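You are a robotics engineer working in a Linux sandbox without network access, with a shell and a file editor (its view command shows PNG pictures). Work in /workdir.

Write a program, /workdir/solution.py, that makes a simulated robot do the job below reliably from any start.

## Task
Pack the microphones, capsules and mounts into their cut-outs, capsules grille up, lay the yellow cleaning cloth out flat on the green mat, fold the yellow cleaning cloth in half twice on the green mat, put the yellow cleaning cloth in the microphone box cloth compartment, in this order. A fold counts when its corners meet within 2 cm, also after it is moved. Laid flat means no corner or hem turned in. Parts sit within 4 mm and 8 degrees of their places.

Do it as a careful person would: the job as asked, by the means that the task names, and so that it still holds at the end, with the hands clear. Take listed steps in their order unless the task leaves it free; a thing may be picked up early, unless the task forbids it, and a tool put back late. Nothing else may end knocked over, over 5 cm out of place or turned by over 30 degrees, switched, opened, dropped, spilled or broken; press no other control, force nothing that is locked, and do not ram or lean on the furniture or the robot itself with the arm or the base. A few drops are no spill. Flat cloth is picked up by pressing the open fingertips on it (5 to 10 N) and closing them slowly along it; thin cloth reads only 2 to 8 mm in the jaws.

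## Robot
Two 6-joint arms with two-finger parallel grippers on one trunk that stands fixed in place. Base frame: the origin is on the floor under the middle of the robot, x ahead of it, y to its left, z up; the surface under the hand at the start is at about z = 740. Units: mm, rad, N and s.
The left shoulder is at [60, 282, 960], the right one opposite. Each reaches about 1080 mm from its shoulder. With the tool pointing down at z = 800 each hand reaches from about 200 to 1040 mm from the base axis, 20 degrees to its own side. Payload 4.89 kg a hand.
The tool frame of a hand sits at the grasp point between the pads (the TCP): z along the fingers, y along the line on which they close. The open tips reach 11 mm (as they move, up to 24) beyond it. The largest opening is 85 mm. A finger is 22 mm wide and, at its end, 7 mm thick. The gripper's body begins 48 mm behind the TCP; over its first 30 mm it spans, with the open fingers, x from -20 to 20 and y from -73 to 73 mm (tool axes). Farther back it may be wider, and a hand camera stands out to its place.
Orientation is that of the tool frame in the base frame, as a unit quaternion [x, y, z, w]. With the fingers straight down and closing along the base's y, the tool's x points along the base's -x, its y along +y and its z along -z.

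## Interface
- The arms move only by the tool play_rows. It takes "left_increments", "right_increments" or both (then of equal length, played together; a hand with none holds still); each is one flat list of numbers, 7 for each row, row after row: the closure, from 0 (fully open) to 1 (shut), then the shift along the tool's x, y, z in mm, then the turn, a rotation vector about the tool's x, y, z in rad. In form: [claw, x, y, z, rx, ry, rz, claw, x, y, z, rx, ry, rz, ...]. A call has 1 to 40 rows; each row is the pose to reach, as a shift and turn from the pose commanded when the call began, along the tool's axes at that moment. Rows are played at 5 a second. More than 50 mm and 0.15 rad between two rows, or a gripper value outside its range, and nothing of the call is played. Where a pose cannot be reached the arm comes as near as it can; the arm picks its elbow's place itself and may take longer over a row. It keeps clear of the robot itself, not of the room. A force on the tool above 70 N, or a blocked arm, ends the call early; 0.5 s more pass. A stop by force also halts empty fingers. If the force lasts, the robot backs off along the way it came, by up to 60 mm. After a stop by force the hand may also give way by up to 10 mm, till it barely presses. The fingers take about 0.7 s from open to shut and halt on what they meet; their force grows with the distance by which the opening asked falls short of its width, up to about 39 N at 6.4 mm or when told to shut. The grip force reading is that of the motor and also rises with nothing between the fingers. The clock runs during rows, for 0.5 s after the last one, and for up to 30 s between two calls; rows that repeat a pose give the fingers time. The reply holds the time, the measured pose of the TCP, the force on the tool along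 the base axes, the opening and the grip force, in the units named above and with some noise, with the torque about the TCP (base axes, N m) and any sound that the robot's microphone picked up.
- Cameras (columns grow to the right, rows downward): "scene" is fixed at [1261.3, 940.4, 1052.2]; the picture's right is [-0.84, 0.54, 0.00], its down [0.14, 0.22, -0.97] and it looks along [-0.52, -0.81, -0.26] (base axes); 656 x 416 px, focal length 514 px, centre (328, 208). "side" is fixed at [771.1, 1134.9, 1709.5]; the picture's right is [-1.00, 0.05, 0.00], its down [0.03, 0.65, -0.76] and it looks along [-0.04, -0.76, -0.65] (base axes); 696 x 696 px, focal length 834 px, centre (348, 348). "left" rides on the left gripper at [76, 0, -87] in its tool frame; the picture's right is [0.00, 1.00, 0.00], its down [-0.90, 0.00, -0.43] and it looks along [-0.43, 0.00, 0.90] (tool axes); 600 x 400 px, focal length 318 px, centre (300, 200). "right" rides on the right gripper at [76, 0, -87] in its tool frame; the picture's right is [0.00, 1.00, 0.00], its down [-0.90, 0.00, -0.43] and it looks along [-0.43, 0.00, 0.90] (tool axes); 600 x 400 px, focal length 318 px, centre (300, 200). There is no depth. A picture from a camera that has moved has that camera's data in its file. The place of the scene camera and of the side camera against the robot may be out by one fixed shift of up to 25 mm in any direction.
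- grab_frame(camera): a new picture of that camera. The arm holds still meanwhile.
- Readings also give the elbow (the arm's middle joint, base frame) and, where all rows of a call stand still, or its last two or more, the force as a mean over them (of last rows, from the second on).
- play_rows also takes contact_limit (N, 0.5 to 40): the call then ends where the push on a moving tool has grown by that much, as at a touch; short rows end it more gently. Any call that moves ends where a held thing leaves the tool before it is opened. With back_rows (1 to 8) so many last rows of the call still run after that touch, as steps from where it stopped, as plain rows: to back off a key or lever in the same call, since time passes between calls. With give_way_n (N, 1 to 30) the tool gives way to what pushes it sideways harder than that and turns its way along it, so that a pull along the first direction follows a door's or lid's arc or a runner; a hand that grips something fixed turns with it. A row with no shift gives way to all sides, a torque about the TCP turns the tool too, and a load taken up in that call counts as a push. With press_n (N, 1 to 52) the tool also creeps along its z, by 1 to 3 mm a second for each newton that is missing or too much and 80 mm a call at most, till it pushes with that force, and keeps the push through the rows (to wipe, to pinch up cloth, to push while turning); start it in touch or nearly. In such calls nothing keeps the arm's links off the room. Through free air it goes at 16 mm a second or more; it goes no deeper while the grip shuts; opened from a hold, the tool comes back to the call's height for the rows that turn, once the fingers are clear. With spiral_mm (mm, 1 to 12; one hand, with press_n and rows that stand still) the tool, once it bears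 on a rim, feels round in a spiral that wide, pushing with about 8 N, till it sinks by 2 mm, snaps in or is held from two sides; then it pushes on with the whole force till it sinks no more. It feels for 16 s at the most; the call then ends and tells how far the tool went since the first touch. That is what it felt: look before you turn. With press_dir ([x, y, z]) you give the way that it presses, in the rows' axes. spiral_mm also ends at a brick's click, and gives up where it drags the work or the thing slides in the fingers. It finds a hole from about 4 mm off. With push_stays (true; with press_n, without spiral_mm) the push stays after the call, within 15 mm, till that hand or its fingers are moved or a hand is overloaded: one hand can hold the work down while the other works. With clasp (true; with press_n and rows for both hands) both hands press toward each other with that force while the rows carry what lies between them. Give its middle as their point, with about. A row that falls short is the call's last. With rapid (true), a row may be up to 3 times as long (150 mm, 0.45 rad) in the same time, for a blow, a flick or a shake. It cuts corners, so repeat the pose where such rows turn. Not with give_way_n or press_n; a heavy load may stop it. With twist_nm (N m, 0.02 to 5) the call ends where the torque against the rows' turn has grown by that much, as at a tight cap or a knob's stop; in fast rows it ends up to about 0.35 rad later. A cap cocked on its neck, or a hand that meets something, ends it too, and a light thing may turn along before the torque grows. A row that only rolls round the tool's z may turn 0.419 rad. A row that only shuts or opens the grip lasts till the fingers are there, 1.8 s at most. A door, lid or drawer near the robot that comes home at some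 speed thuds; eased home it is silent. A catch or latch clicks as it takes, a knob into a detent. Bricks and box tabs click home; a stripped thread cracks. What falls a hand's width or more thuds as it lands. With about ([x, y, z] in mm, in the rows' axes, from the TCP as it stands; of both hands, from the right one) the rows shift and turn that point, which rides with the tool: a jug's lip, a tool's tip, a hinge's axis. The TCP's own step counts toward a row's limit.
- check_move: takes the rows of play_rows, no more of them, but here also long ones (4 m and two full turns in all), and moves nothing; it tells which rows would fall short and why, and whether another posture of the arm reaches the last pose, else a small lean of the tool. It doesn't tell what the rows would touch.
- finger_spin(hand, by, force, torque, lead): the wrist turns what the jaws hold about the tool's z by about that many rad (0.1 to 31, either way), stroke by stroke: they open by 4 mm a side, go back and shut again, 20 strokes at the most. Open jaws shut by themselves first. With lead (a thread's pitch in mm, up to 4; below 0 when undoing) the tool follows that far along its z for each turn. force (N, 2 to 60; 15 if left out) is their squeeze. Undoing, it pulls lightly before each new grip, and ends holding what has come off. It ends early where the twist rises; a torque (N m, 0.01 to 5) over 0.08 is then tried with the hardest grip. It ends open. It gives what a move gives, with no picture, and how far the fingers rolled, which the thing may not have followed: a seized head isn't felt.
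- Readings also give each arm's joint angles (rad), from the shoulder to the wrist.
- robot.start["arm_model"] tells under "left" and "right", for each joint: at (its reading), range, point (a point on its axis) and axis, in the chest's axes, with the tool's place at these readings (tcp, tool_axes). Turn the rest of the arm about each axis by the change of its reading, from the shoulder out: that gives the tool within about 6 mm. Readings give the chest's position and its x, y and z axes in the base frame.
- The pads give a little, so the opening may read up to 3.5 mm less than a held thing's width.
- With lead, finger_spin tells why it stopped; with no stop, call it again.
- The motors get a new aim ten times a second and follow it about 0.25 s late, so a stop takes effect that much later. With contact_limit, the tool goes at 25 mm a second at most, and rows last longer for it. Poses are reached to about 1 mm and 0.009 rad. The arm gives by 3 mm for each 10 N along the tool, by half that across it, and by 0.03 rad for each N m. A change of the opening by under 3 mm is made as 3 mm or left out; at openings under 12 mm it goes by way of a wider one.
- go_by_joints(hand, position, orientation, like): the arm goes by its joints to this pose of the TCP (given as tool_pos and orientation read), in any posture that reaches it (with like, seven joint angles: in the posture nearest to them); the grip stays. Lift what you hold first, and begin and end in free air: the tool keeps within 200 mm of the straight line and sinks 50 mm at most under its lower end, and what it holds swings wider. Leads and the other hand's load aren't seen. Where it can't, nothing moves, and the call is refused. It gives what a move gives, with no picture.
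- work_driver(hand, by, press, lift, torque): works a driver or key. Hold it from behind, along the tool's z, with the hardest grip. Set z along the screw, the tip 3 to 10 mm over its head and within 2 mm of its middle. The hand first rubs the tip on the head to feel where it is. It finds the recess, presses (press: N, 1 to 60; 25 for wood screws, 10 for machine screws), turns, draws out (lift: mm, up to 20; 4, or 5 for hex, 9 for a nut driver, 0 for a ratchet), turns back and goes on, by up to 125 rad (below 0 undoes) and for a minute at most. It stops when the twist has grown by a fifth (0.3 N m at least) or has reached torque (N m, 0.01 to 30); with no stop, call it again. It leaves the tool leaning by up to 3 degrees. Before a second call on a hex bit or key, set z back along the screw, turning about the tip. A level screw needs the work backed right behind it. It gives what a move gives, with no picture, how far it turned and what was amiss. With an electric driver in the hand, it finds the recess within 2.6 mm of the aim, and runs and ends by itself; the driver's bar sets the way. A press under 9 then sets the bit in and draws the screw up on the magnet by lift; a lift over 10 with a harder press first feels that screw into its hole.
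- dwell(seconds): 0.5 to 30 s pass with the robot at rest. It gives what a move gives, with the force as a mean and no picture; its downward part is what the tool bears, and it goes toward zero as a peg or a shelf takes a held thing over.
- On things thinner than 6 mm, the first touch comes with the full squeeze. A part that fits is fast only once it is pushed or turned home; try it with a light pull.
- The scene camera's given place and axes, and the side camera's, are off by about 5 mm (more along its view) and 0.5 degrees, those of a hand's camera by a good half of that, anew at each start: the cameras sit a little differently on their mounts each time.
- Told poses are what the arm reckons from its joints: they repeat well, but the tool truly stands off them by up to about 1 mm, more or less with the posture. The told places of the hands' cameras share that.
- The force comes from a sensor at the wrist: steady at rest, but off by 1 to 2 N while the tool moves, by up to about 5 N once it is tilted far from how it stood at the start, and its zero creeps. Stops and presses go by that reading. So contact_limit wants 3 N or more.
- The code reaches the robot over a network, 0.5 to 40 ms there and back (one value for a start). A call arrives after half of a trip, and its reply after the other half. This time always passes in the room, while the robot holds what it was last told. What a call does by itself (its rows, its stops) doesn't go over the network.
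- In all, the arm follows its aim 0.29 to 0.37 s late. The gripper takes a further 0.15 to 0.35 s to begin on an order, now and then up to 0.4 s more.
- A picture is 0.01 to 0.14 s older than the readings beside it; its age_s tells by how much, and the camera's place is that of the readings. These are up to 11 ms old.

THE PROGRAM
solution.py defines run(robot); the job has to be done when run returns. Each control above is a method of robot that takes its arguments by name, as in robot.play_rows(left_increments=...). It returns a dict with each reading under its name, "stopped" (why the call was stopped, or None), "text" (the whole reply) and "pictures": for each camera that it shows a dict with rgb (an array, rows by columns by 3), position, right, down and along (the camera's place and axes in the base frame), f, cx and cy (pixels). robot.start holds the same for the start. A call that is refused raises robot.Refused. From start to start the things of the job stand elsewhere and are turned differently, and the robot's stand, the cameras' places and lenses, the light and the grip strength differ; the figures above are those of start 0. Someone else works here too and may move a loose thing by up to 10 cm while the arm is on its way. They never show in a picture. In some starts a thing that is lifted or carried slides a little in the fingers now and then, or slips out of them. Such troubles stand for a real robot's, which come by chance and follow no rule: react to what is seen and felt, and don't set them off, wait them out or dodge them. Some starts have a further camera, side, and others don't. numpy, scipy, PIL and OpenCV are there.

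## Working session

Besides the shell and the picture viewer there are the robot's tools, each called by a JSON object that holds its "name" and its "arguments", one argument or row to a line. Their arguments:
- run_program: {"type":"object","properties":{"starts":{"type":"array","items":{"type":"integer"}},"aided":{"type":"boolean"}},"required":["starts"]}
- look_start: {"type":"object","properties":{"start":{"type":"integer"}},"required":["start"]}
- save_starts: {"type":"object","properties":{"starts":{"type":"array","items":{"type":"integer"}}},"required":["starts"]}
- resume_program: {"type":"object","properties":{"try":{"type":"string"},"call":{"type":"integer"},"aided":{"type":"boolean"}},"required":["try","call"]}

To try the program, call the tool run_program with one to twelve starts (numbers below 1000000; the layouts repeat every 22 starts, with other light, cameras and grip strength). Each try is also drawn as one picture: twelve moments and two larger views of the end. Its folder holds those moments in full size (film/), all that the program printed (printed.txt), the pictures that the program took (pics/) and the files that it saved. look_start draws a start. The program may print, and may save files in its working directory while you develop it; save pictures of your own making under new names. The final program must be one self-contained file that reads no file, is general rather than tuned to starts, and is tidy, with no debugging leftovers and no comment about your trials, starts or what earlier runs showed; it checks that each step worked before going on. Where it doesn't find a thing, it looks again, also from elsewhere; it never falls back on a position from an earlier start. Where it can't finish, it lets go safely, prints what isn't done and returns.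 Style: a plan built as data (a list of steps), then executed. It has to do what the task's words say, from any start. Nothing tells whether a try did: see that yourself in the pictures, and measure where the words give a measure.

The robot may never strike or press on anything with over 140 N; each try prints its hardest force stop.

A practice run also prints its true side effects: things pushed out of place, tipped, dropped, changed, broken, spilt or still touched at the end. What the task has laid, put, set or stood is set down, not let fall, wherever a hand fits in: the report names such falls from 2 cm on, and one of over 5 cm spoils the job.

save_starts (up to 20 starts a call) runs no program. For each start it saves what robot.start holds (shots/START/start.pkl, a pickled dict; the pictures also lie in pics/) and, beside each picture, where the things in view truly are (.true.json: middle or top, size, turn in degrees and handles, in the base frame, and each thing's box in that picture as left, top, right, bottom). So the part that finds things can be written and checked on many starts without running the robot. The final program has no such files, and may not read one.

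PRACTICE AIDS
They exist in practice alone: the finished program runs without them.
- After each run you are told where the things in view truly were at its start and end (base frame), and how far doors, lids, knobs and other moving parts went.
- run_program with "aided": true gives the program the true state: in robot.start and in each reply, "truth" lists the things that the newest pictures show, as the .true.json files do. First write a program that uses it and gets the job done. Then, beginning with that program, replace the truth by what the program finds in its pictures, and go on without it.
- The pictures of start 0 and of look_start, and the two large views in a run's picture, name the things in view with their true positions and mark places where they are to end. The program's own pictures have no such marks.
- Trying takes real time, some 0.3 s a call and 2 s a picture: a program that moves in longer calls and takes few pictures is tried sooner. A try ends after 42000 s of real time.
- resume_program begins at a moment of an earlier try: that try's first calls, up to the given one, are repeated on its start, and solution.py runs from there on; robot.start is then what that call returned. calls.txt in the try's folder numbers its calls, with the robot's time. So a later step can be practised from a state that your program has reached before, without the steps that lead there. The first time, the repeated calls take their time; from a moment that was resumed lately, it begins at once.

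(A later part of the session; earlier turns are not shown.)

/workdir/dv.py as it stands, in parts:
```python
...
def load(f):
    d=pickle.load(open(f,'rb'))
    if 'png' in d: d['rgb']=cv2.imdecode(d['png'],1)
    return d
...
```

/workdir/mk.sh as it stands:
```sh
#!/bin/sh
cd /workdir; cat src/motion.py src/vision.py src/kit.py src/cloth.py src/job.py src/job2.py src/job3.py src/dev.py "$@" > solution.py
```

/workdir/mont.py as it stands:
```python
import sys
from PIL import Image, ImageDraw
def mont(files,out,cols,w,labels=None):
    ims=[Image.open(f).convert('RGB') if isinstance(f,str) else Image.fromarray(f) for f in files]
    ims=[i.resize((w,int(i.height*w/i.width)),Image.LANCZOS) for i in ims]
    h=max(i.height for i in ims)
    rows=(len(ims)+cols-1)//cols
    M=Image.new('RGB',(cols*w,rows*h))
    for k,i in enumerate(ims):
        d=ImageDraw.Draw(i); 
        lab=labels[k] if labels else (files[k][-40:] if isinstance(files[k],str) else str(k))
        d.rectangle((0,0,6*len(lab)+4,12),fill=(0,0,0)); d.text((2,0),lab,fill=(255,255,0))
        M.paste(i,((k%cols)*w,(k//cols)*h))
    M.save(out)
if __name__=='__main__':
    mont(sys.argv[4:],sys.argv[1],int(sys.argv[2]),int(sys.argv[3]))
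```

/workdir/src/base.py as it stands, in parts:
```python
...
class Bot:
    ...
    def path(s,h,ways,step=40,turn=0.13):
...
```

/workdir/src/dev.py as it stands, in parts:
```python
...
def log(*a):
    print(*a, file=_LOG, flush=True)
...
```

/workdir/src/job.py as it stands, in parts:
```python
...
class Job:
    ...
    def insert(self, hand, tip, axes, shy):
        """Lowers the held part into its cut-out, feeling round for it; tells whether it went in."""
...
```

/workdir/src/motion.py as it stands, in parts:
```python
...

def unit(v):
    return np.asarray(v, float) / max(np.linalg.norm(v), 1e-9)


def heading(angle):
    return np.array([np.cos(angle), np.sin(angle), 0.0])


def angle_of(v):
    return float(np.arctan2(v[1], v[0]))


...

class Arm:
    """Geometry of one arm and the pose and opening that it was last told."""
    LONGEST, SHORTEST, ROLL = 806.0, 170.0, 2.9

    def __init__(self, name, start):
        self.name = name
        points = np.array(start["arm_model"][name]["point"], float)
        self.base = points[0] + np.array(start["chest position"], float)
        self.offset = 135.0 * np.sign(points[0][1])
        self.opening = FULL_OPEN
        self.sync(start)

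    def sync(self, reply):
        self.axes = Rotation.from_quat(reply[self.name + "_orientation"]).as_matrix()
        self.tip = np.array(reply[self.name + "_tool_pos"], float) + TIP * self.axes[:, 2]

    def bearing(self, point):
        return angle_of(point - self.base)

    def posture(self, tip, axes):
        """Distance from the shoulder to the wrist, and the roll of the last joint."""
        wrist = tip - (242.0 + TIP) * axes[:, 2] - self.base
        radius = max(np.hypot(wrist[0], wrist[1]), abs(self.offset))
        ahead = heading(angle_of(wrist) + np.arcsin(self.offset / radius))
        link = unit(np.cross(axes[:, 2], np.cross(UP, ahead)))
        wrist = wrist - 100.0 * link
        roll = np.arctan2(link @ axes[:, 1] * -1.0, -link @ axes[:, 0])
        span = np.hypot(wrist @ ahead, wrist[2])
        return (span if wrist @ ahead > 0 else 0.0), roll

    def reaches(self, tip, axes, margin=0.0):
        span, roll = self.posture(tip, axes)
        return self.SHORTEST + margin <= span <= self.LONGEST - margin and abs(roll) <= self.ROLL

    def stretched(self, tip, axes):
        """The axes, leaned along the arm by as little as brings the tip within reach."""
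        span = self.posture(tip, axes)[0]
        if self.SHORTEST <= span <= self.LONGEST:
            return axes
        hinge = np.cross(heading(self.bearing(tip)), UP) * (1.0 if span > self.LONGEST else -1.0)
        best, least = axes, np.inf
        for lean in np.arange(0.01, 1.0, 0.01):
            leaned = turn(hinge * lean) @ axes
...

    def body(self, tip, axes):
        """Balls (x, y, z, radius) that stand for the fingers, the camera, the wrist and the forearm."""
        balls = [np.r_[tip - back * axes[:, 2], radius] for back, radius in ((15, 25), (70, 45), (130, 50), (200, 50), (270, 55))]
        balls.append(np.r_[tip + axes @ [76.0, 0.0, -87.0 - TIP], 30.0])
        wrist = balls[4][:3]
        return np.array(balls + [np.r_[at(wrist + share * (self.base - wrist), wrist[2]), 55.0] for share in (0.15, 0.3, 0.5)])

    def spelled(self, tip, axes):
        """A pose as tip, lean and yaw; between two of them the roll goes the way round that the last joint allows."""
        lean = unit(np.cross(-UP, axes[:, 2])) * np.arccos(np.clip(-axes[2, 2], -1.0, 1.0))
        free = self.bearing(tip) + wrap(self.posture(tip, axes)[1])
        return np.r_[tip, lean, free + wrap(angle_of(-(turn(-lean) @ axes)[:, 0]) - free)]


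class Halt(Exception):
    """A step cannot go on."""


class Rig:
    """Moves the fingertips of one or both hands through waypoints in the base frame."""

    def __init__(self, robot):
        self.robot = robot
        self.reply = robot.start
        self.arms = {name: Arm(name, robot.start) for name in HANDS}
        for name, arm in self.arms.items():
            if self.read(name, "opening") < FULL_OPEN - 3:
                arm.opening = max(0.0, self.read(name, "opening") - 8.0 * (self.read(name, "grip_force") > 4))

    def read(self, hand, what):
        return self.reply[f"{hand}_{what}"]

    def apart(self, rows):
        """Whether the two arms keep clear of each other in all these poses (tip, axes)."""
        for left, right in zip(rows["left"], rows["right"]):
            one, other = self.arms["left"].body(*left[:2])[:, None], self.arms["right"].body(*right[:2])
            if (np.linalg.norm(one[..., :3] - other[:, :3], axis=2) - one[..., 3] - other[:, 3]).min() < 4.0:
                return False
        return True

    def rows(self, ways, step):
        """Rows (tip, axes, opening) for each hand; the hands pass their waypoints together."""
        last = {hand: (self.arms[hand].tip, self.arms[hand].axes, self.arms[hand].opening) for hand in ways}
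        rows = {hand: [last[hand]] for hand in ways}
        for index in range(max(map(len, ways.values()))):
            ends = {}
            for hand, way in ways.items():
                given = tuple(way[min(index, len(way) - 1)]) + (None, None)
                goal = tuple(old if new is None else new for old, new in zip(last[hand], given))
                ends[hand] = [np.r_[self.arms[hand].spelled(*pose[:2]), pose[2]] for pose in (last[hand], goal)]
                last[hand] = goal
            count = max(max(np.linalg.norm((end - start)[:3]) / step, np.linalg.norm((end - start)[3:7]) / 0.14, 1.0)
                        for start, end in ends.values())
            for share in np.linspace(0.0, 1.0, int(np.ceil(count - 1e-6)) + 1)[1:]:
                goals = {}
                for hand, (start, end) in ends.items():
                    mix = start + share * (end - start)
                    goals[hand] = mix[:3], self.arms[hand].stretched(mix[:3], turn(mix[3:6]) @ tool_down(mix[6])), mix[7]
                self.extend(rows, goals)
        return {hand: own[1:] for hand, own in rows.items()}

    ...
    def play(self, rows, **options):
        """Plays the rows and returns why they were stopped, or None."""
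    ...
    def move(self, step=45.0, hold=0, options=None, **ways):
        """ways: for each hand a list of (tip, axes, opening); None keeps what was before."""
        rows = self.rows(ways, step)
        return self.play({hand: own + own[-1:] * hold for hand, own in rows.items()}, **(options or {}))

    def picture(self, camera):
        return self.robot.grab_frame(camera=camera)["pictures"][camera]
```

```bash
cd /workdir; grep -nE -B8 -A22 '^lost it' runs/033_start323/log.txt | cut -c1-210; echo ......; grep -nE -B12 -A6 '^put back' runs/033_start656/log.txt | cut -c1-200
```

```text
43-  #32 t=53.4 n=8 l [385.2, -45.2, 842.7] F[0.0, -0.3, 0.3] o85.2 g0.0
44-  #33 pic p013 left [[451, 400, 741], [400, 480, 740], [359, 604, 744], [359, 414, 743]] 0.26 800.0
45-track [-0.6 -0.5] -0.09 0.69
46-grasp microphone left [239.5  -0.1  -0. ] 16.0 [-17.8 114.3  16. ]
47-  #34 t=55.5 n=5 l [384.2, -45.3, 810.9] F[-0.3, -0.6, 0.0] o36.4 g0.1
48-  #35 t=57.6 n=2 l [383.1, -45.3, 780.1] F[-0.6, -0.8, 0.1] o36.4 g0.0
49-  #36 t=59.0 n=1 l [383.1, -45.3, 780.1] F[-0.7, -0.5, 0.3] o20.4 g24.2
50-  #37 t=60.2 n=13 l [410.3, -63.9, 819.0] F[-0.3, -0.1, -0.3] o0.0 g19.8 stopped in row 4 (left hand): the held thing left the tool; the commanded pose is now the measured one
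51:lost it
52-  #38 t=61.6 n=1 l [410.4, -64.0, 818.9] F[-0.6, 0.3, -0.2] o30.0 g0.1
53-  #39 t=62.5 n=1 l [410.4, -64.0, 818.9] F[-0.8, 0.3, -0.3] o30.0 g0.1
54-  #40 t=65.7 n=13 l [507.1, -98.7, 1045.6] F[-0.1, -0.4, -0.6] o85.2 g0.0
55-  #41 pic p014 left [[451, 400, 741], [400, 480, 740], [359, 604, 744], [359, 414, 743]] 0.26 800.0
56-track [0.1 0.7] 0.13 0.9
57-  #42 t=69.2 n=12 l [382.3, -44.4, 842.6] F[-0.2, -0.3, 0.0] o85.2 g0.0
58-  #43 pic p015 left [[451, 400, 741], [400, 480, 740], [359, 604, 744], [359, 414, 743]] 0.26 800.0
59-track [-0.1 -0.8] -0.15 0.69
60-grasp microphone left [240.3  -0.1  -0. ] 16.0 [-18.1 117.   16. ]
61-  #44 t=71.3 n=5 l [381.3, -44.0, 811.4] F[0.0, -0.1, 0.4] o35.6 g0.0
62-  #45 t=73.5 n=2 l [380.5, -43.9, 780.3] F[-0.1, -0.1, 0.1] o35.6 g0.0
63-  #46 t=74.7 n=1 l [380.5, -44.1, 780.4] F[0.5, 0.1, 0.1] o20.8 g25.2
64-  #47 t=78.1 n=14 l [542.1, -158.8, 818.3] F[-0.7, 0.0, -1.7] o20.8 g24.7
65-  #48 pic p016 left [[451, 400, 741], [400, 480, 740], [359, 604, 744], [359, 414, 743]] 0.26 800.0
66-track [0.8 1. ] -0.03 0.6
67-  #49 t=80.2 n=5 l [542.8, -157.6, 794.3] F[-0.2, -0.1, -0.8] o20.8 g24.7
68-  #50 t=83.0 n=11 l [541.8, -159.2, 782.9] F[0.1, 0.0, -1.2] o20.8 g24.5
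69-probe 0 0 [-0.6 -1.   2.5] [0.01, 0.02, 0.01]
70-  #51 t=84.2 n=1 l [541.8, -159.2, 782.9] F[0.0, -0.2, -0.3] o29.2 g0.0
71-  #52 t=85.5 n=3 l [541.5, -158.1, 818.8] F[-0.1, 0.0, -0.6] o29.2 g0.2
72-  #53 t=87.9 n=4 l [542.0, -158.7, 842.5] F[-0.6, 0.1, -0.1] o85.2 g0.1
73-  #54 pic p017 left [[451, 400, 741], [400, 480, 740], [359, 604, 744], [359, 414, 743]] 0.26 800.0
......
136-  #93 pic p028 left [[992, 458, 741], [1022, 558, 741], [1013, 700, 741], [962, 521, 741]] 0.26 805.0
137-track [0.1 0.4] 0.1 0.7
138-  #94 t=159.6 n=13 l [727.3, -130.4, 842.8] F[0.4, 0.4, -0.5] o85.2 g0.1
139-  #95 pic p029 left [[992, 458, 741], [1022, 558, 741], [1013, 700, 741], [962, 521, 741]] 0.26 805.0
140-track [1.8 0.4] -1.28 0.6
141-grasp capsule left [330.   0.  -0.] 16.0 [ 77.  116.6  21. ]
142-  #96 t=161.8 n=5 l [727.8, -130.9, 812.1] F[0.2, 0.1, 0.2] o37.2 g0.0
143-  #97 t=163.8 n=2 l [727.9, -131.0, 785.5] F[0.1, -0.1, -0.4] o37.2 g0.1
144-  #98 t=165.3 n=1 l [727.9, -131.0, 785.5] F[0.1, -0.1, -0.3] o20.4 g37.9
145-  #99 t=168.7 n=13 l [621.7, 35.7, 822.6] F[0.0, -0.1, -0.9] o20.4 g38.0
146-  #100 pic p030 left [[992, 458, 741], [1022, 558, 741], [1013, 700, 741], [962, 521, 741]] 0.26 805.0
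147-track [0.3 0.8] 1.14 0.35
148:put back
149-  #101 t=171.5 n=10 l [726.9, -130.8, 822.9] F[0.4, -0.1, -0.4] o20.4 g37.8
150-  #102 t=174.8 n=13 l [727.3, -131.2, 785.5] F[-0.6, 0.2, 1.6] o20.4 g38.3
151-  #103 t=176.2 n=1 l [727.1, -131.3, 784.4] F[0.2, -0.6, 0.2] o37.2 g0.1
152-  #104 t=177.5 n=3 l [726.9, -131.0, 818.5] F[-0.1, 0.2, -0.3] o37.2 g0.1
153-  #105 t=182.7 n=22 l [699.5, 28.1, 1044.9] F[-0.1, 0.0, -0.2] o85.2 g0.0
154-  #106 pic p031 left [[992, 458, 741], [1022, 558, 741], [1013, 700, 741], [962, 521, 741]] 0.26 805.0
```

```bash
cd /workdir; for s in 101 212 323 545 767 878 1100 1211; do echo "== $s"; grep -E '^(grasp|probe|put back|lost|early|PACKED)' runs/033_start$s/log.txt | awk '/^grasp/{if(k)print k, n, last; k=$2" "$3" "$0; sub(/grasp [a-z]+ [a-z]+ /,"",k); n=0} /^probe/{n++; last=$2","$3} END{print k,n,last}' | cut -c1-110; done
```

```text
== 101
microphone left [52.3  0.1 -0. ] 16.0 [-25.4  59.8  16. ] 1 0,0
microphone left [405.5  -0.1  -0. ] 16.0 [-18.4 115.9  16. ] 1 0,0
mount left [52. -1. -0.] 16.0 [29.8  7.5 23.5] 7 -1,-1
mount left [43.9  0.8 -0. ] 16.0 [-55.8   7.3  23.5] 3 -1,0
capsule left [345.   0.  -0.] 16.0 [78.1 57.7 21. ] 2 1,0
capsule left [345.   0.  -0.] 16.0 [ 78.1 116.7  21. ] 3 -1,0
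== 212
microphone left [348.7  -0.1  -0. ] 16.0 [-25.3  59.3  16. ] 1 0,0
microphone left [341.9  -0.7  -0. ] 16.0 [-18.2 114.7  16. ] 1 0,0
mount left [347.5   0.1  -0. ] 16.0 [29.8  7.3 23.5] 5 0,-1
mount left [340.6   0.2  -0. ] 16.0 [-55.    7.4  23.5] 1 0,0
capsule left [330.   0.  -0.] 16.0 [78.3 57.2 21. ] 4 0,1
capsule left [330.   0.  -0.] 16.0 [ 78.6 116.   21. ] 1 0,0
== 323
microphone left [246.5   0.2  -0. ] 16.0 [-24.4  59.7  16. ] 1 0,0
microphone left [239.5  -0.1  -0. ] 16.0 [-17.8 114.3  16. ] 0 0,0
microphone left [240.3  -0.1  -0. ] 16.0 [-18.1 117.   16. ] 1 0,0
mount left [245.6   0.1  -0. ] 16.0 [29.8  7.3 23.5] 1 0,0
mount left [237.9   0.6  -0. ] 16.0 [-55.4   7.4  23.5] 13 0,-2
mount left [243.7  -0.2  -0. ] 16.0 [-55.6   7.   23.5] 5 0,-1
capsule left [330.   0.  -0.] 16.0 [78.3 57.6 21. ] 3 -1,0
capsule left [330.   0.  -0.] 16.0 [ 78.5 116.1  21. ] 1 0,0
== 545
microphone left [314.4  -0.1  -0. ] 16.0 [-25.5  59.8  16. ] 1 0,0
microphone left [667.7  -0.5  -0. ] 16.0 [-18.1 115.3  16. ] 1 0,0
mount left [313.4  -0.   -0. ] 16.0 [29.6  7.2 23.5] 7 -1,-1
mount left [306.1   0.9  -0. ] 16.0 [-55.4   7.3  23.5] 3 -1,0
capsule left [345.   0.  -0.] 16.0 [78.1 57.3 21. ] 1 0,0
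capsule left [345.   0.  -0.] 16.0 [ 78.1 116.2  21. ] 1 0,0
== 767
microphone left [296.   -0.2  -0. ] 16.0 [-25.5  59.3  16. ] 1 0,0
microphone left [288.8  -0.   -0. ] 16.0 [-17.8 114.6  16. ] 1 0,0
mount left [294.3   0.5  -0. ] 16.0 [29.6  7.3 23.5] 8 1,-1
mount left [287.5   0.7  -0. ] 16.0 [-55.1   7.3  23.5] 8 1,-1
capsule left [345.   0.  -0.] 16.0 [78.4 57.2 21. ] 5 0,-1
capsule left [345.   0.  -0.] 16.0 [ 78.7 116.7  21. ] 1 0,0
== 878
microphone right [40.8 -0.1 -0. ] 16.0 [-25.5  60.4  16. ] 1 0,0
microphone left [393.5   0.   -0. ] 16.0 [-18.5 110.7  16. ] 1 0,0
mount right [39.5  0.3 -0. ] 16.0 [29.   7.4 23.5] 7 -1,-1
mount right [30.6  2.5 -0. ] 16.0 [-56.4   7.5  23.5] 2 1,0
capsule right [15.  0. -0.] 16.0 [77.9 57.3 21. ] 1 0,0
capsule left [330.   0.  -0.] 16.0 [ 78.1 116.8  21. ] 4 0,1
== 1100
microphone left [314.6   0.3  -0. ] 16.0 [-25.4  59.6  16. ] 1 0,0
microphone left [667.6  -0.2  -0. ] 16.0 [-18.4 115.3  16. ] 1 0,0
mount left [313.7  -0.7  -0. ] 16.0 [29.4  7.6 23.5] 2 1,0
mount left [306.5   0.   -0. ] 16.0 [-56.2   7.4  23.5] 13 0,-2
mount left [304.9   1.3  -0. ] 16.0 [-55.5   8.4  23.5] 3 -1,0
capsule left [345.   0.  -0.] 16.0 [78.  57.7 21. ] 3 -1,0
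capsule left [330.   0.  -0.] 16.0 [ 78.1 115.8  21. ] 1 0,0
== 1211
microphone left [420.6   0.   -0. ] 16.0 [-24.1  58.3  16. ] 1 0,0
microphone left [413.7   0.2  -0. ] 16.0 [-17.3 112.8  16. ] 1 0,0
mount left [59.4  1.1 -0. ] 16.0 [29.2  7.1 23.5] 13 0,-2
mount left [60.5  0.1 -0. ] 16.0 [28.5  6.2 23.5] 11 -2,0
mount left [52.7  0.  -0. ] 16.0 [-54.7   6.9  23.5] 1 0,0
capsule left [345.   0.  -0.] 16.0 [76.6 57.4 21. ] 5 0,-1
capsule left [330.   0.  -0.] 16.0 [ 78.6 116.2  21. ] 1 0,0
```

```bash
cd /workdir; for s in 0 1 2 3 9 11 15 17 19 20; do grep -E -B2 -A3 '^WIDTH' runs/018_start$s/log.txt | grep -vE 'pic|^--|^SHAKE|^UNP' | sed -E 's/ [lr] \[[^]]*\]//g; s/stopped in row/STOP/; s/ t=[0-9.]+//' | cut -c1-100 | head -8; done | head -70; grep -hE '^(SPREAD|WIDTH)' runs/018_start*/log.txt | paste - - | grep -E 'SPREAD.*WIDTH' | cut -c1-130 | head -40
```

```text
  #186 n=11 F[-0.1, 0.1, 0.5] o1.5 g39.0 F[0.0, 0.0, -0.3] o1.5 g38.7
  #187 n=16 F[-1.7, -1.7, 0.0] o1.5 g39.1 STOP 14 (left hand): the force on the tool changed by as m
WIDTH 224 True [1.5, 1.5]
  #189 n=22 F[-0.2, -1.4, 2.1] o1.5 g38.9 F[0.7, 0.4, 0.0] o1.5 g38.6
  #190 n=15 F[-0.5, -0.3, 3.6] o57.2 g0.4 F[-0.4, 0.1, 0.3] o54.5 g0.9
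  #198 n=10 F[0.2, -0.4, -0.2] o2.0 g7.1 F[-0.2, -0.1, -0.4] o0.8 g39.0
  #199 n=15 F[-2.5, -1.6, -0.1] o2.0 g6.6 STOP 12 (left hand): the force on the tool changed by as m
WIDTH 222 True [2.0, 0.5]
  #145 n=11 F[0.2, -0.3, -0.1] o1.9 g34.1 F[0.0, 0.0, -0.4] o1.6 g34.3
  #146 n=17 F[-1.2, -1.5, -0.1] o1.9 g33.9 STOP 16 (left hand): the force on the tool changed by as 
WIDTH 224 True [1.9, 1.6]
  #148 n=24 F[-2.4, -3.1, 1.6] o1.9 g33.6 F[2.5, 0.5, 3.7] o1.6 g33.9
  #149 n=15 F[-0.9, -1.0, 4.3] o54.7 g1.4 F[0.0, 0.9, 1.8] o55.7 g0.2
  #157 n=10 F[0.3, -0.3, 0.2] o1.9 g33.8 F[0.4, -1.2, 0.2] o1.6 g34.0
  #158 n=15 F[-1.1, -1.3, -0.3] o1.9 g33.8 STOP 7 (left hand): the force on the tool changed by as m
WIDTH 202 True [1.9, 1.6]
  #147 n=9 F[0.0, 0.5, -0.3] o2.0 g3.5 F[0.2, -1.0, -0.1] o2.3 g6.4
  #148 n=32 F[-0.7, -1.3, -0.5] o2.0 g3.6 STOP 32 (left hand): the force on the tool changed by as m
WIDTH 234 True [2.0, 2.3]
  #150 n=19 F[-0.8, -1.3, 0.0] o2.0 g3.7 F[1.4, -0.4, 0.0] o2.3 g6.6
  #165 n=8 F[0.7, 0.0, -0.8] o2.0 g20.7 F[0.3, -0.6, -0.2] o1.6 g21.0
  #166 n=15 F[-1.7, -1.7, 0.3] o2.0 g20.5 STOP 11 (left hand): the force on the tool changed by as m
WIDTH 217 True [2.0, 1.6]
  #168 n=19 F[-1.0, -2.0, -0.3] o2.0 g20.5 F[1.8, 0.5, 0.4] o1.6 g20.4
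  #141 n=10 F[0.0, -0.4, -0.4] o1.7 g30.3 F[0.4, -0.5, -0.3] o1.9 g8.6
  #142 n=15 F[-1.3, -1.2, -0.5] o1.7 g30.9 STOP 15 (left hand): the force on the tool changed by as 
WIDTH 234 True [1.7, 1.9]
  #144 n=19 F[-1.1, -1.3, -0.2] o1.7 g30.6 F[1.6, 0.6, 0.4] o1.9 g9.3
  #155 n=10 F[0.3, -1.0, -0.1] o1.9 g30.5 F[0.3, -0.2, -0.2] o0.5 g30.5
  #156 n=16 F[0.3, -1.3, -0.8] o1.7 g31.0
WIDTH 241 False [1.7, 0.5]
  #158 n=19 F[0.3, -1.0, -0.4] o1.7 g31.2 F[0.0, 0.0, 0.3] o0.5 g30.7
  #155 n=10 F[0.6, -0.9, -0.1] o2.1 g35.5 F[1.3, 0.4, -1.1] o2.1 g31.0
  #156 n=15 F[-0.4, -1.2, -0.3] o2.1 g35.3
WIDTH 242 False [2.1, 2.1]
  #158 n=29 F[-0.1, -0.2, 0.3] o2.1 g36.4 F[-0.4, 0.8, -0.2] o2.1 g30.9
  #159 n=16 F[-1.2, -1.1, 4.2] o42.8 g0.5 F[-0.1, 1.9, 2.3] o42.1 g1.4
  #167 n=10 F[-0.4, -0.2, -0.1] o2.1 g35.8 F[1.1, -0.4, -0.6] o3.7 g6.0
  #168 n=22 F[-2.1, -2.0, 0.7] o2.1 g35.5 STOP 14 (left hand): the force on the tool changed by as m
WIDTH 202 True [2.1, 3.7]
  #159 n=10 F[-1.8, -0.5, -0.3] o1.6 g39.2 F[-0.3, 0.4, 0.6] o3.9 g8.7
  #160 n=20 F[-2.9, -1.1, -0.1] o1.6 g38.6 STOP 9 (left hand): the force on the tool changed by as m
WIDTH 190 True [1.6, 4.4]
  #162 n=19 F[-2.6, -2.0, -0.9] o1.6 g38.8 F[1.5, 1.7, 1.0] o4.4 g9.5
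  #173 n=9 F[-0.7, -0.1, 0.1] o2.1 g39.0 F[-0.8, 0.4, 0.0] o2.1 g38.5
  #174 n=19 F[-1.1, 0.2, -0.1] o2.1 g39.0 STOP 7 (left hand): the force on the tool changed by as mu
WIDTH 183 True [2.1, 2.1]
  #176 n=19 F[-0.6, -0.7, 0.1] o2.1 g38.7 F[0.3, 1.0, 0.6] o2.1 g38.6
  #151 n=15 F[0.7, -0.5, -0.1] o2.0 g24.3 F[0.0, 0.7, -0.3] o2.3 g26.7
  #152 n=29 F[0.4, -1.6, -0.1] o2.0 g24.1
WIDTH 242 False [2.0, 2.3]
  #154 n=23 F[0.0, -0.8, 0.5] o2.0 g23.9 F[-2.2, 0.4, 6.0] o2.3 g26.7
  #155 n=15 F[-0.6, -1.4, 2.7] o61.2 g0.7 F[-1.1, 1.7, 3.2] o60.5 g1.6
  #163 n=9 F[-0.3, -1.1, -0.5] o2.0 g26.1 F[-0.2, 0.7, -0.9] o1.6 g26.4
  #164 n=25 F[-0.1, -2.8, 0.4] o2.0 g26.8 STOP 19 (left hand): the force on the tool changed by as m
WIDTH 207 True [2.0, 1.6]
  #151 n=10 F[1.2, 0.0, -0.4] o1.9 g37.4 F[0.0, 0.4, -0.3] o1.9 g25.2
  #152 n=32 F[-0.2, -1.7, -0.6] o1.9 g36.6 STOP 12 (left hand): the force on the tool changed by as 
WIDTH 154 True [1.9, 1.9]
  #154 n=30 F[0.1, 0.1, 0.6] o1.9 g37.1 F[-0.6, 1.9, 4.4] o1.9 g26.2
  #155 n=15 F[-0.1, -0.5, 2.5] o60.8 g0.6 F[0.3, 2.1, 3.8] o60.5 g1.5
  #163 n=11 F[0.6, 0.2, 0.3] o2.5 g29.3 F[-0.3, 0.3, -0.2] o1.6 g39.2
  #164 n=32 F[-1.0, -0.8, 0.3] o2.5 g29.3 STOP 17 (left hand): the force on the tool changed by as m
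WIDTH 172 True [2.5, 1.9]
  #159 n=9 F[-1.2, 0.0, 0.1] o1.9 g28.7 F[-0.1, 0.7, 0.3] o2.4 g14.4
  #160 n=32 F[-1.5, -1.0, -0.4] o1.9 g28.7 STOP 13 (left hand): the force on the tool changed by as 
WIDTH 157 True [1.9, 2.4]
  #162 n=19 F[-1.0, -2.2, 0.3] o1.9 g28.4 F[1.7, 2.7, -0.1] o2.4 g14.0
  #173 n=11 F[-1.3, 0.2, -0.7] o1.7 g28.6 F[-0.8, 0.9, 0.2] o1.9 g29.2
  #174 n=16 F[-2.6, -1.9, -0.2] o1.7 g28.6 STOP 8 (left hand): the force on the tool changed by as m
SPREAD -1 [([-211.0, -40.0], 0.58, 0), ([44.0, -196.0], 0.0, 0)]	WIDTH 224 True [1.5, 1.5]
SPREAD 1 [([108.0, 90.0], 0.03, 0), ([109.0, -202.0], 1.0, 0)]	WIDTH 222 True [2.0, 0.5]
SPREAD -1 [([-175.0, -202.0], 0.0, 0), ([113.0, -159.0], 0.04, 0)]	WIDTH 227 True [2.0, 1.5]
SPREAD 1 [([108.0, 84.0], 0.11, 0), ([88.0, -209.0], 0.11, 0)]	WIDTH 224 True [0.8, 2.0]
SPREAD -1 [([52.0, -53.0], 0.36, -22), ([-134.0, -137.0], 0.0, 45)]	WIDTH 143 True [1.9, 3.7]
SPREAD 1 [([-175.0, 18.0], 0.64, 45), ([83.0, -106.0], 0.0, -22)]	WIDTH 208 True [1.9, 1.6]
SPREAD -1 [([-166.0, 3.0], 0.82, -45), ([-80.0, -210.0], 0.73, 45)]	WIDTH 153 True [2.5, 4.0]
SPREAD -1 [([-170.0, -191.0], 0.94, -45), ([101.0, -159.0], 0.42, 45)]	WIDTH 188 True [3.1, 2.5]
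SPREAD 1 [([59.0, 8.0], 0.0, 45), ([64.0, -205.0], 0.71, -45)]	WIDTH 140 True [1.9, 2.5]
SPREAD 1 [([-39.0, 410.0], 0.4, 0), ([55.0, 206.0], 0.5, 0)]	WIDTH 242 False [2.0, 2.3]
SPREAD -1 [([-15.0, -72.0], 0.7, 0), ([184.0, -204.0], 0.41, 0)]	WIDTH 207 True [2.0, 1.6]
SPREAD -1 [([180.0, 56.0], 0.35, -22), ([-117.0, 72.0], 0.89, 0)]	WIDTH 204 True [2.0, 2.0]
SPREAD -1 [([-118.0, -205.0], 0.62, 0), ([172.0, -192.0], 0.93, 0)]	WIDTH 222 True [2.0, 2.0]
SPREAD 1 [([192.0, 79.0], 0.36, 0), ([167.0, -204.0], 0.0, 0)]	WIDTH 210 True [2.0, 2.0]
SPREAD -1 [([-104.0, -191.0], 0.0, 0), ([159.0, -170.0], 0.0, 22)]	WIDTH 184 True [2.0, 2.3]
SPREAD 1 [([150.0, 73.0], 0.34, 0), ([148.0, -215.0], 0.0, 0)]	WIDTH 221 True [2.0, 2.0]
SPREAD -1 [([-78.0, -188.0], 0.0, 0), ([188.0, -198.0], 0.05, 0)]	WIDTH 198 True [1.6, 1.6]
SPREAD 1 [([22.0, 97.0], 0.64, 45), ([58.0, -104.0], 0.0, -45)]	WIDTH 154 True [1.9, 1.9]
SPREAD 1 [([112.0, -179.0], 0.66, 45), ([-20.0, -250.0], 0.0, -45)]	WIDTH 172 True [2.5, 1.9]
SPREAD -1 [([-96.0, 139.0], 0.33, -45), ([-122.0, -136.0], 0.0, 45)]	WIDTH 198 True [1.9, 1.6]
SPREAD -1 [([-173.0, -210.0], 0.57, -45), ([125.0, -194.0], 0.0, 45)]	WIDTH 212 True [1.9, 1.6]
SPREAD -1 [([-184.0, -195.0], 0.01, -45), ([88.0, -168.0], 0.0, 45)]	WIDTH 207 True [1.9, 1.9]
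SPREAD -1 [([-185.0, -191.0], 0.87, -45), ([84.0, -205.0], 0.06, 45)]	WIDTH 221 True [1.6, 1.6]
SPREAD -1 [([-176.0, -185.0], 0.09, -45), ([85.0, -155.0], 0.0, 45)]	WIDTH 177 True [1.9, 1.9]
SPREAD -1 [([-108.0, 52.0], 0.99, 0), ([-50.0, -142.0], 0.0, -22)]	WIDTH 157 True [1.9, 2.4]
SPREAD -1 [([-191.0, 21.0], 0.68, 0), ([-156.0, -262.0], 0.58, 0)]	WIDTH 202 True [1.7, 1.9]
SPREAD -1 [([-206.0, -177.0], 0.93, 0), ([78.0, -211.0], 0.5, 0)]	WIDTH 239 True [1.9, 1.7]
SPREAD -1 [([-180.0, -138.0], 0.39, 0), ([103.0, -173.0], 0.0, 0)]	WIDTH 225 True [1.7, 1.7]
SPREAD 1 [([80.0, 131.0], 0.01, 0), ([105.0, -160.0], 0.0, 0)]	WIDTH 214 True [1.9, 1.7]
SPREAD -1 [([-185.0, -199.0], 0.64, 0), ([73.0, -196.0], 0.76, 0)]	WIDTH 198 True [1.9, 1.9]
SPREAD 1 [([128.0, 61.0], 0.11, 0), ([96.0, -241.0], 0.0, 0)]	WIDTH 221 True [1.7, 1.9]
SPREAD -1 [([-84.0, -56.0], 0.48, 0), ([66.0, -201.0], 0.88, 45)]	WIDTH 234 True [2.0, 2.3]
SPREAD 1 [([4.0, 134.0], 0.96, 0), ([18.0, -148.0], 0.0, 0)]	WIDTH 217 True [2.0, 1.6]
SPREAD -1 [([-188.0, -211.0], 0.48, 0), ([98.0, -208.0], 0.0, 0)]	WIDTH 236 True [0.8, 2.0]
SPREAD 1 [([120.0, 76.0], 0.11, 0), ([104.0, -215.0], 0.0, 0)]	WIDTH 233 True [2.0, 0.4]
SPREAD 1 [([101.0, 52.0], 0.32, 0), ([33.0, -201.0], 0.57, 0)]	WIDTH 208 True [1.6, 2.0]
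SPREAD -1 [([-130.0, -241.0], 0.0, 0), ([103.0, -188.0], 0.75, 0)]	WIDTH 242 False [0.4, 2.0]
SPREAD 1 [([55.0, 98.0], 0.42, 45), ([57.0, -160.0], 0.22, -45)]	WIDTH 175 True [2.0, 1.6]
SPREAD -1 [([-172.0, -225.0], 0.16, -45), ([96.0, -228.0], 0.0, 22)]	WIDTH 198 True [2.0, 2.0]
SPREAD 1 [([109.0, 72.0], 1.0, 45), ([89.0, -226.0], 0.41, -45)]	WIDTH 235 True [2.0, 2.8]
```

```bash
cd /workdir; for s in 1 3 9 14 17 20; do echo "== $s"; grep -E '^(SPREAD|WIDTH|STAGE|DRAW|LOST)' runs/018_start$s/log.txt | python3 -c "
import sys,ast
for l in sys.stdin:
    if l.startswith('STAGE'):
        d=ast.literal_eval(l[6:].replace('np.float64','')); q=d.get('quad')
        import numpy as np
        if q: q=np.array(q); print('   ->',d['name'],d['open'],d['area'],d['gaps'],np.linalg.norm(q-np.roll(q,-1,0),axis=1).round().tolist())
    else: print(l.strip()[:110],end=' ')
"; done
```

```text
== 1
   -> look 0.29 0.225 [21.6, 0.7, 2.9, 3.1] [202.0, 139.0, 93.0, 147.0]
DRAW [-117.0, 235.0] 0.25 True    -> look 0.67 0.699 [2.1, 27.7, -28.7, 10.4] [280.0, 330.0, 106.0, 289.0]
SPREAD -1 [([-164.0, -117.0], 0.97, -45), ([94.0, -202.0], 0.48, 45)] WIDTH 224 True [1.9, 1.6]    -> look 0.91 0.948 [19.9, 6.0, 7.3, 11.9] [278.0, 295.0, 277.0, 296.0]
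SPREAD 1 [([93.0, 99.0], 0.04, 45), ([100.0, -194.0], 0.15, -22)] WIDTH 202 True [1.9, 1.6]    -> look 0.98 1.017 [6.3, 0.2, 2.3, 6.1] [289.0, 292.0, 299.0, 299.0]
   -> fold1 0.52 0.53 [3.1, 2.0, 0.4, 6.6] [300.0, 148.0, 304.0, 151.0]
   -> fold2 0.35 0.373 [12.2, 38.9, -4.9, 12.0] [199.0, 219.0, 154.0, 173.0]
== 3
   -> look 0.28 0.301 [18.2, 23.6, 9.8, 18.1] [227.0, 175.0, 167.0, 112.0]
DRAW [-96.0, 339.0] 0.37 False    -> look 0.45 0.462 [8.5, 2.8, 28.3, 1.2] [77.0, 325.0, 248.0, 255.0]
SPREAD 1 [([52.0, 103.0], 0.0, 45), ([90.0, -194.0], 0.55, 0)] WIDTH 234 True [1.7, 1.9]    -> look 0.71 0.742 [9.2, 18.0, 22.1, 7.0] [165.0, 316.0, 320.0, 299.0]
SPREAD -1 [([-138.0, -8.0], 0.72, -45), ([26.0, -248.0], 0.56, 45)] WIDTH 241 False [1.7, 0.5]    -> look 0.95 0.993 [7.0, 2.2, 1.4, 3.0] [295.0, 287.0, 285.0, 299.0]
SPREAD -1 [([-182.0, -184.0], 0.06, -45), ([109.0, -154.0], 0.95, 45)] WIDTH 215 True [1.9, 1.7]    -> look 0.96 0.999 [9.4, 3.7, 11.1, 1.4] [293.0, 298.0, 288.0, 291.0]
SPREAD 1 [([97.0, 78.0], 0.0, 45), ([94.0, -216.0], 0.71, -22)] WIDTH 217 True [1.9, 1.7]    -> look 0.97 1.022 [7.9, 4.2, 7.5, 4.0] [295.0, 302.0, 294.0, 294.0]
   -> fold1 0.5 0.532 [2.5, 1.9, 3.0, 5.2] [304.0, 151.0, 298.0, 152.0]
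   -> fold2 0.33 0.346 [1.6, 20.4, 8.5, 5.5] [177.0, 225.0, 162.0, 149.0]
== 9
   -> look 0.28 0.314 [11.3, 19.8, 8.9, 32.0] [173.0, 171.0, 188.0, 164.0]
DRAW [51.0, 203.0] 0.69 True    -> look 0.41 0.425 [13.5, 25.9, 16.7, 14.4] [182.0, 362.0, 183.0, 162.0]
SPREAD 1 [([116.0, 101.0], 0.75, 45), ([49.0, -201.0], 0.46, -22)] WIDTH 242 False [2.1, 2.1]    -> look 0.45 0.461 [22.4, 10.5, -30.5, 6.5] [287.0, 333.0, 8.0, 271.0]
SPREAD -1 [([-118.0, -47.0], 0.55, -45), ([81.0, -199.0], 0.49, 45)] WIDTH 202 True [2.1, 3.7]    -> look 0.67 0.689 [7.4, -38.0, -0.8, 14.7] [312.0, 74.0, 283.0, 304.0]
SPREAD 1 [([99.0, 46.0], 0.85, 45), ([75.0, -120.0], 0.13, 45)] WIDTH 120 True [2.1, 0.0] LOST None [2.1, 0.0]    -> look 0.36 0.365 [2.4, 19.7, 9.0, 10.6] [327.0, 97.0, 332.0, 143.0]
DRAW [133.0, -28.0] 0.71 False    -> look 0.43 0.446 [13.8, 8.2, 35.3, -22.5] [112.0, 420.0, 267.0, 157.0]
SPREAD -1 [([-82.0, 56.0], 0.53, -45), ([46.0, -187.0], 0.51, 45)] WIDTH 185 True [2.1, 2.8]    -> look 0.47 0.482 [15.5, 17.1, 35.9, -17.3] [201.0, 450.0, 259.0, 109.0]
SPREAD -1 [([-178.0, 75.0], 0.58, -45), ([-168.0, -127.0], 0.0, 0)] WIDTH 155 True [2.3, 2.1]    -> look 0.37 0.373 [27.8, -20.0, 48.3, -16.7] [106.0, 394.0, 253.0, 153.0]
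SPREAD -1 [([-175.0, 10.0], 0.44, -45), ([-137.0, -217.0], 0.02, 45)] WIDTH 199 True [3.7, 2.3]    -> look 0.37 0.378 [11.7, -9.3, 37.0, -22.0] [99.0, 393.0, 264.0, 136.0]
== 14
   -> look 0.2 0.204 [11.0, 3.5, -31.8, 172.2] [77.0, 2.0, 389.0, 409.0]
DRAW [-45.0, 253.0] 0.23 True    -> look 0.43 0.443 [18.3, 14.2, 15.3, 10.5] [156.0, 193.0, 184.0, 260.0]
SPREAD -1 [([-146.0, -26.0], 0.88, -45), ([-12.0, -178.0], 0.0, 45)] WIDTH 151 True [1.9, 1.9]    -> look 0.67 0.704 [18.2, -7.1, 11.1, 16.8] [263.0, 180.0, 296.0, 270.0]
SPREAD 1 [([82.0, -14.0], 0.49, 45), ([89.0, -215.0], 0.08, -45)]    -> look 0.35 0.382 [11.2, -3.4, -0.1, 27.2] [168.0, 207.0, 242.0, 168.0]
SPREAD -1 [([52.0, -53.0], 0.36, -22), ([-134.0, -137.0], 0.0, 45)] WIDTH 143 True [1.9, 3.7]    -> look 0.59 0.618 [1.2, 14.9, 9.2, 13.8] [239.0, 170.0, 274.0, 264.0]
SPREAD 1 [([-175.0, 18.0], 0.64, 45), ([83.0, -106.0], 0.0, -22)] WIDTH 208 True [1.9, 1.6]    -> look 0.78 0.818 [-0.1, 22.5, 6.0, 5.8] [273.0, 270.0, 299.0, 224.0]
SPREAD -1 [([-166.0, 3.0], 0.82, -45), ([-80.0, -210.0], 0.73, 45)] WIDTH 153 True [2.5, 4.0]    -> look 0.74 0.778 [5.3, 4.8, 9.9, 5.1] [265.0, 235.0, 304.0, 237.0]
SPREAD -1 [([-170.0, -191.0], 0.94, -45), ([101.0, -159.0], 0.42, 45)] WIDTH 188 True [3.1, 2.5]    -> look 0.73 0.758 [8.2, 5.2, 17.9, 13.3] [238.0, 261.0, 231.0, 296.0]
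SPREAD 1 [([59.0, 8.0], 0.0, 45), ([64.0, -205.0], 0.71, -45)] WIDTH 140 True [1.9, 2.5]    -> look 0.88 0.925 [12.5, 6.1, 62.7, 7.2] [293.0, 293.0, 280.0, 295.0]
== 17
   -> look 0.27 0.293 [18.3, 19.4, 17.4, 9.1] [230.0, 157.0, 163.0, 115.0]
DRAW [-76.0, 275.0] 0.64 True    -> look 0.41 0.423 [7.5, -10.5, 14.7, 13.3] [142.0, 304.0, 180.0, 188.0]
SPREAD 1 [([22.0, 97.0], 0.64, 45), ([58.0, -104.0], 0.0, -45)] WIDTH 154 True [1.9, 1.9]    -> look 0.63 0.651 [25.0, 21.7, 13.5, 21.9] [226.0, 211.0, 312.0, 230.0]
SPREAD 1 [([112.0, -179.0], 0.66, 45), ([-20.0, -250.0], 0.0, -45)] WIDTH 172 True [2.5, 1.9]    -> look 0.74 0.774 [15.7, 8.9, 32.9, 16.3] [294.0, 207.0, 275.0, 312.0]
SPREAD -1 [([-96.0, 139.0], 0.33, -45), ([-122.0, -136.0], 0.0, 45)] WIDTH 198 True [1.9, 1.6]    -> look 0.93 0.966 [4.2, 12.7, 9.8, 8.3] [304.0, 275.0, 274.0, 304.0]
SPREAD -1 [([-173.0, -210.0], 0.57, -45), ([125.0, -194.0], 0.0, 45)] WIDTH 212 True [1.9, 1.6]    -> look 0.89 0.946 [8.6, 13.4, 9.8, 4.2] [282.0, 274.0, 285.0, 301.0]
SPREAD -1 [([-184.0, -195.0], 0.01, -45), ([88.0, -168.0], 0.0, 45)] WIDTH 207 True [1.9, 1.9]    -> look 0.88 0.921 [3.1, 7.0, 17.5, 6.2] [270.0, 290.0, 277.0, 291.0]
SPREAD -1 [([-185.0, -191.0], 0.87, -45), ([84.0, -205.0], 0.06, 45)] WIDTH 221 True [1.6, 1.6]    -> look 0.85 0.892 [6.6, 22.7, 4.0, 5.2] [277.0, 301.0, 254.0, 282.0]
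SPREAD -1 [([-176.0, -185.0], 0.09, -45), ([85.0, -155.0], 0.0, 45)] WIDTH 177 True [1.9, 1.9]    -> look 0.82 0.849 [2.1, 11.8, 8.1, 12.3] [284.0, 275.0, 292.0, 239.0]
== 20
   -> look 0.25 0.271 [12.2, 29.9, 3.3, 34.4] [151.0, 196.0, 155.0, 184.0]
DRAW [-99.0, 375.0] 0.66 False    -> look 0.41 0.414 [24.8, 21.1, 31.3, 13.8] [183.0, 227.0, 137.0, 351.0]
SPREAD 1 [([55.0, 98.0], 0.42, 45), ([57.0, -160.0], 0.22, -45)] WIDTH 175 True [2.0, 1.6]    -> look 0.92 0.965 [6.0, 17.0, 2.3, 3.4] [276.0, 284.0, 299.0, 293.0]
SPREAD -1 [([-172.0, -225.0], 0.16, -45), ([96.0, -228.0], 0.0, 22)] WIDTH 198 True [2.0, 2.0]    -> look 0.95 0.989 [15.1, 4.8, 1.6, 3.2] [281.0, 299.0, 294.0, 292.0]
SPREAD 1 [([109.0, 72.0], 1.0, 45), ([89.0, -226.0], 0.41, -45)] WIDTH 235 True [2.0, 2.8]    -> look 0.96 0.997 [7.7, 4.0, 3.0, 6.7] [280.0, 284.0, 304.0, 303.0]
SPREAD -1 [([-158.0, -193.0], 0.03, -45), ([117.0, -158.0], 0.56, 45)] WIDTH 193 True [2.0, 2.4]    -> look 0.93 0.98 [-0.6, 2.8, 10.9, 6.4] [268.0, 292.0, 306.0, 291.0]
SPREAD -1 [([-182.0, -205.0], 0.99, -45), ([86.0, -215.0], 0.82, 45)] WIDTH 195 True [2.0, 2.4]    -> look 0.97 1.019 [0.8, 7.3, 7.6, 4.4] [294.0, 300.0, 291.0, 295.0]
   -> fold1 0.49 0.529 [1.8, -1.0, 5.3, 6.7] [301.0, 151.0, 302.0, 150.0]
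   -> fold2 0.3 0.305 [3.1, 4.1, 24.5, 9.2] [147.0, 173.0, 176.0, 157.0]
```

```bash
cd /workdir
mkdir -p fin; python3 - <<'E'
import re
m=open('src/motion.py').read()
head='''"""Packs a microphone kit, then lays out, folds and stows its cleaning cloth, guided by the hands' cameras."""
import itertools
from collections import namedtuple
from functools import partial

import cv2
import numpy as np
from scipy import ndimage, optimize
from scipy.spatial.transform import Rotation

HANDS = ("left", "right")
UP = np.array([0.0, 0.0, 1.0])
TIP = 24.0            # the shut fingertips end this far beyond the TCP
FULL_OPEN = 85.0
TABLE = 740.0
CAMERA = np.array([76.0, 0.0, -87.0 - TIP])       # from the fingertips, in the tool's axes


class Halt(Exception):
    """A step cannot go on."""


# ---------------------------------------------------------------- geometry and motion

'''
body=m[m.index('def unit(v)'):]
a=body.index('class Arm:'); b=body.index('    def reaches(')
body=body[:a]+'''class Arm:
    """Geometry of one arm and the pose and opening that it was last told."""
    UPPER_ARM, FOREARM = 425.0, 392.0
    LONGEST, SHORTEST, ROLL = 806.0, 170.0, 2.9

    def __init__(self, name, start):
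        self.name = name
        points = np.array(start["arm_model"][name]["point"], float)
        self.base = points[0] + np.array(start["chest position"], float)
        self.offset = 135.0 * np.sign(points[0][1])
        self.opening = min(start[name + "_opening"], FULL_OPEN)
        self.sync(start)

    def sync(self, reply):
        self.axes = Rotation.from_quat(reply[self.name + "_orientation"]).as_matrix()
        self.tip = np.array(reply[self.name + "_tool_pos"], float) + TIP * self.axes[:, 2]

    def bearing(self, point):
        return angle_of(point - self.base)

    def wrist(self, tip, axes):
        """The way that the arm points, the way of the wrist's link, and the wrist's place from the shoulder."""
        last = tip - (242.0 + TIP) * axes[:, 2] - self.base
        radius = max(np.hypot(last[0], last[1]), abs(self.offset))
        ahead = heading(angle_of(last) + np.arcsin(self.offset / radius))
        link = unit(np.cross(axes[:, 2], np.cross(UP, ahead)))
        return ahead, link, last - 100.0 * link

    def posture(self, tip, axes):
        """Distance from the shoulder to the wrist, and the roll of the last joint."""
        ahead, link, wrist = self.wrist(tip, axes)
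        span = np.hypot(wrist @ ahead, wrist[2])
        return (span if wrist @ ahead > 0 else 0.0), np.arctan2(-link @ axes[:, 1], -link @ axes[:, 0])

'''+body[b:]
a=body.index('    def body('); b=body.index('    def spelled(')
body=body[:a]+'''    def body(self, tip, axes, opening):
        """Balls (x, y, z, radius) that stand for the hand with its camera, the wrist and the forearm."""
        half = opening / 2
        fingers = [(half + 4, -12, 13), (half + 10, -40, 16), (18 + 0.9 * half, -55, 20), (45 + 0.24 * half, -88, 22)]
        hand = np.array([(0, sign * y, z, radius) for y, z, radius in fingers for sign in (-1, 1)] + [
            (0, 0, -95, 32), (0, 0, -135, 42), (-45, 0, -110, 22), (*CAMERA, 24), (0, 0, -180, 45), (0, 0, -266, 55)], float)
        hand[:, :3] = tip + hand[:, :3] @ axes.T
        ahead, _, wrist = self.wrist(tip, axes)
        end = ahead * (wrist @ ahead) + UP * wrist[2]
        span = np.clip(np.linalg.norm(end), self.SHORTEST, self.LONGEST)
        rise = np.arctan2(end[2], end @ ahead) + np.arccos(
            (self.UPPER_ARM ** 2 + span ** 2 - self.FOREARM ** 2) / (2 * self.UPPER_ARM * span))
        elbow = self.UPPER_ARM * (np.cos(rise) * ahead + np.sin(rise) * UP)
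        links = np.r_[[wrist, (wrist + end) / 2], np.linspace(end, elbow, 7)]
        return np.r_[hand, np.c_[self.base + links, np.full(len(links), 52.0)]]

'''+body[b:]
a=body.index('class Halt('); b=body.index('class Rig:'); body=body[:a]+body[b:]
a=body.index('        for name, arm in self.arms.items():\n            if self.read'); b=body.index('\n    def read(')
body=body[:a]+body[b:]
a=body.index('    def apart('); b=body.index('    def rows(')
body=body[:a]+'''    def gap(self, rows):
        """The least distance between the arms in these rows; a hand without rows stands still."""
        one, other = (np.array([arm.body(*pose) for pose in rows.get(hand, [(arm.tip, arm.axes, arm.opening)])])
                      for hand, arm in self.arms.items())
        one, other = one[:, :, None], other[:, None]
        return (np.linalg.norm(one[..., :3] - other[..., :3], axis=-1) - one[..., 3] - other[..., 3]).min()

'''+body[b:]
body=body.replace('''        rows = self.rows(ways, step)
        return self.play(''','''        rows = self.rows(ways, step)
        if self.gap(rows) < min(-6.0, self.gap({}) - 3.0):
            log("MEET", round(self.gap(rows)), round(self.gap({})))
            return "the arms would meet"
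        return self.play(''')
open('fin/a_motion.py','w').write(head+body)
E
cp src/vision.py fin/b_vision.py; cp src/kit.py fin/c_kit.py; cp src/cloth.py fin/d_cloth.py
ls runs/018_start7 | tail -12; grep -nE '^(mat|box|parking|Halt|Trace)' runs/018_start7/log.txt; grep -hE '^mat' runs/018_start*/log.txt runs/013_start*/log.txt runs/012_start*/log.txt| awk '{print $NF}' | cut -c1-4 | tr '\n' ' '
```

```text
p034_right.pkl
p035_left.pkl
p036_left.pkl
p037_right.pkl
p038_left.pkl
p039_left.pkl
p040_left.pkl
p041_left.pkl
p042_left.pkl
pics
printed.txt
solution.py
6:box [687.3 124.5   2.9] 0.9241706161137441
157:mat None 0.0
164:mat None 0.0
169:mat None 0.0
174:mat None 0.0
179:mat None 0.0
180:Traceback (most recent call last):
0.87 0.78 0.76 0.80 0.70 0.91 0.76 0.71 0.78 0.78 0.0 0.0 0.0 0.0 0.0 0.80 0.87 0.74 0.80 0.80 0.70 0.89 0.69 0.75 0.73 0.78 0.79 0.80 0.87 0.73 0.80 0.70 0.89 0.69 0.78 0.8 0.80 
```

```bash
cd /workdir; cat > /tmp/m.py <<'E'
import sys; sys.path.insert(0,'/workdir')
from dv import *
import re
fs=[]
for d in ('018_start7','018_start0','013_start7'):
    L=open(f'runs/{d}/log.txt').read().split('\n')
    for i,l in enumerate(L):
        if l.startswith('mat'):
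            k=re.search(r'pic (p\d+) (\w+)',L[i-1]); fs.append(f'runs/{d}/{k[1]}_{k[2]}.pkl')
print(fs)
ims=[load(f)['rgb'] for f in (fs[0],fs[1],fs[5],fs[6])]
from PIL import Image
Image.fromarray(np.vstack([np.hstack(ims[:2]),np.hstack(ims[2:])])).resize((900,600)).save('v/a.jpg')
E
python3 /tmp/m.py
```

```text
['runs/018_start7/p033_left.pkl', 'runs/018_start7/p036_left.pkl', 'runs/018_start7/p038_left.pkl', 'runs/018_start7/p040_left.pkl', 'runs/018_start7/p042_left.pkl', 'runs/018_start0/p036_left.pkl', 'runs/013_start7/p009_left.pkl']
```

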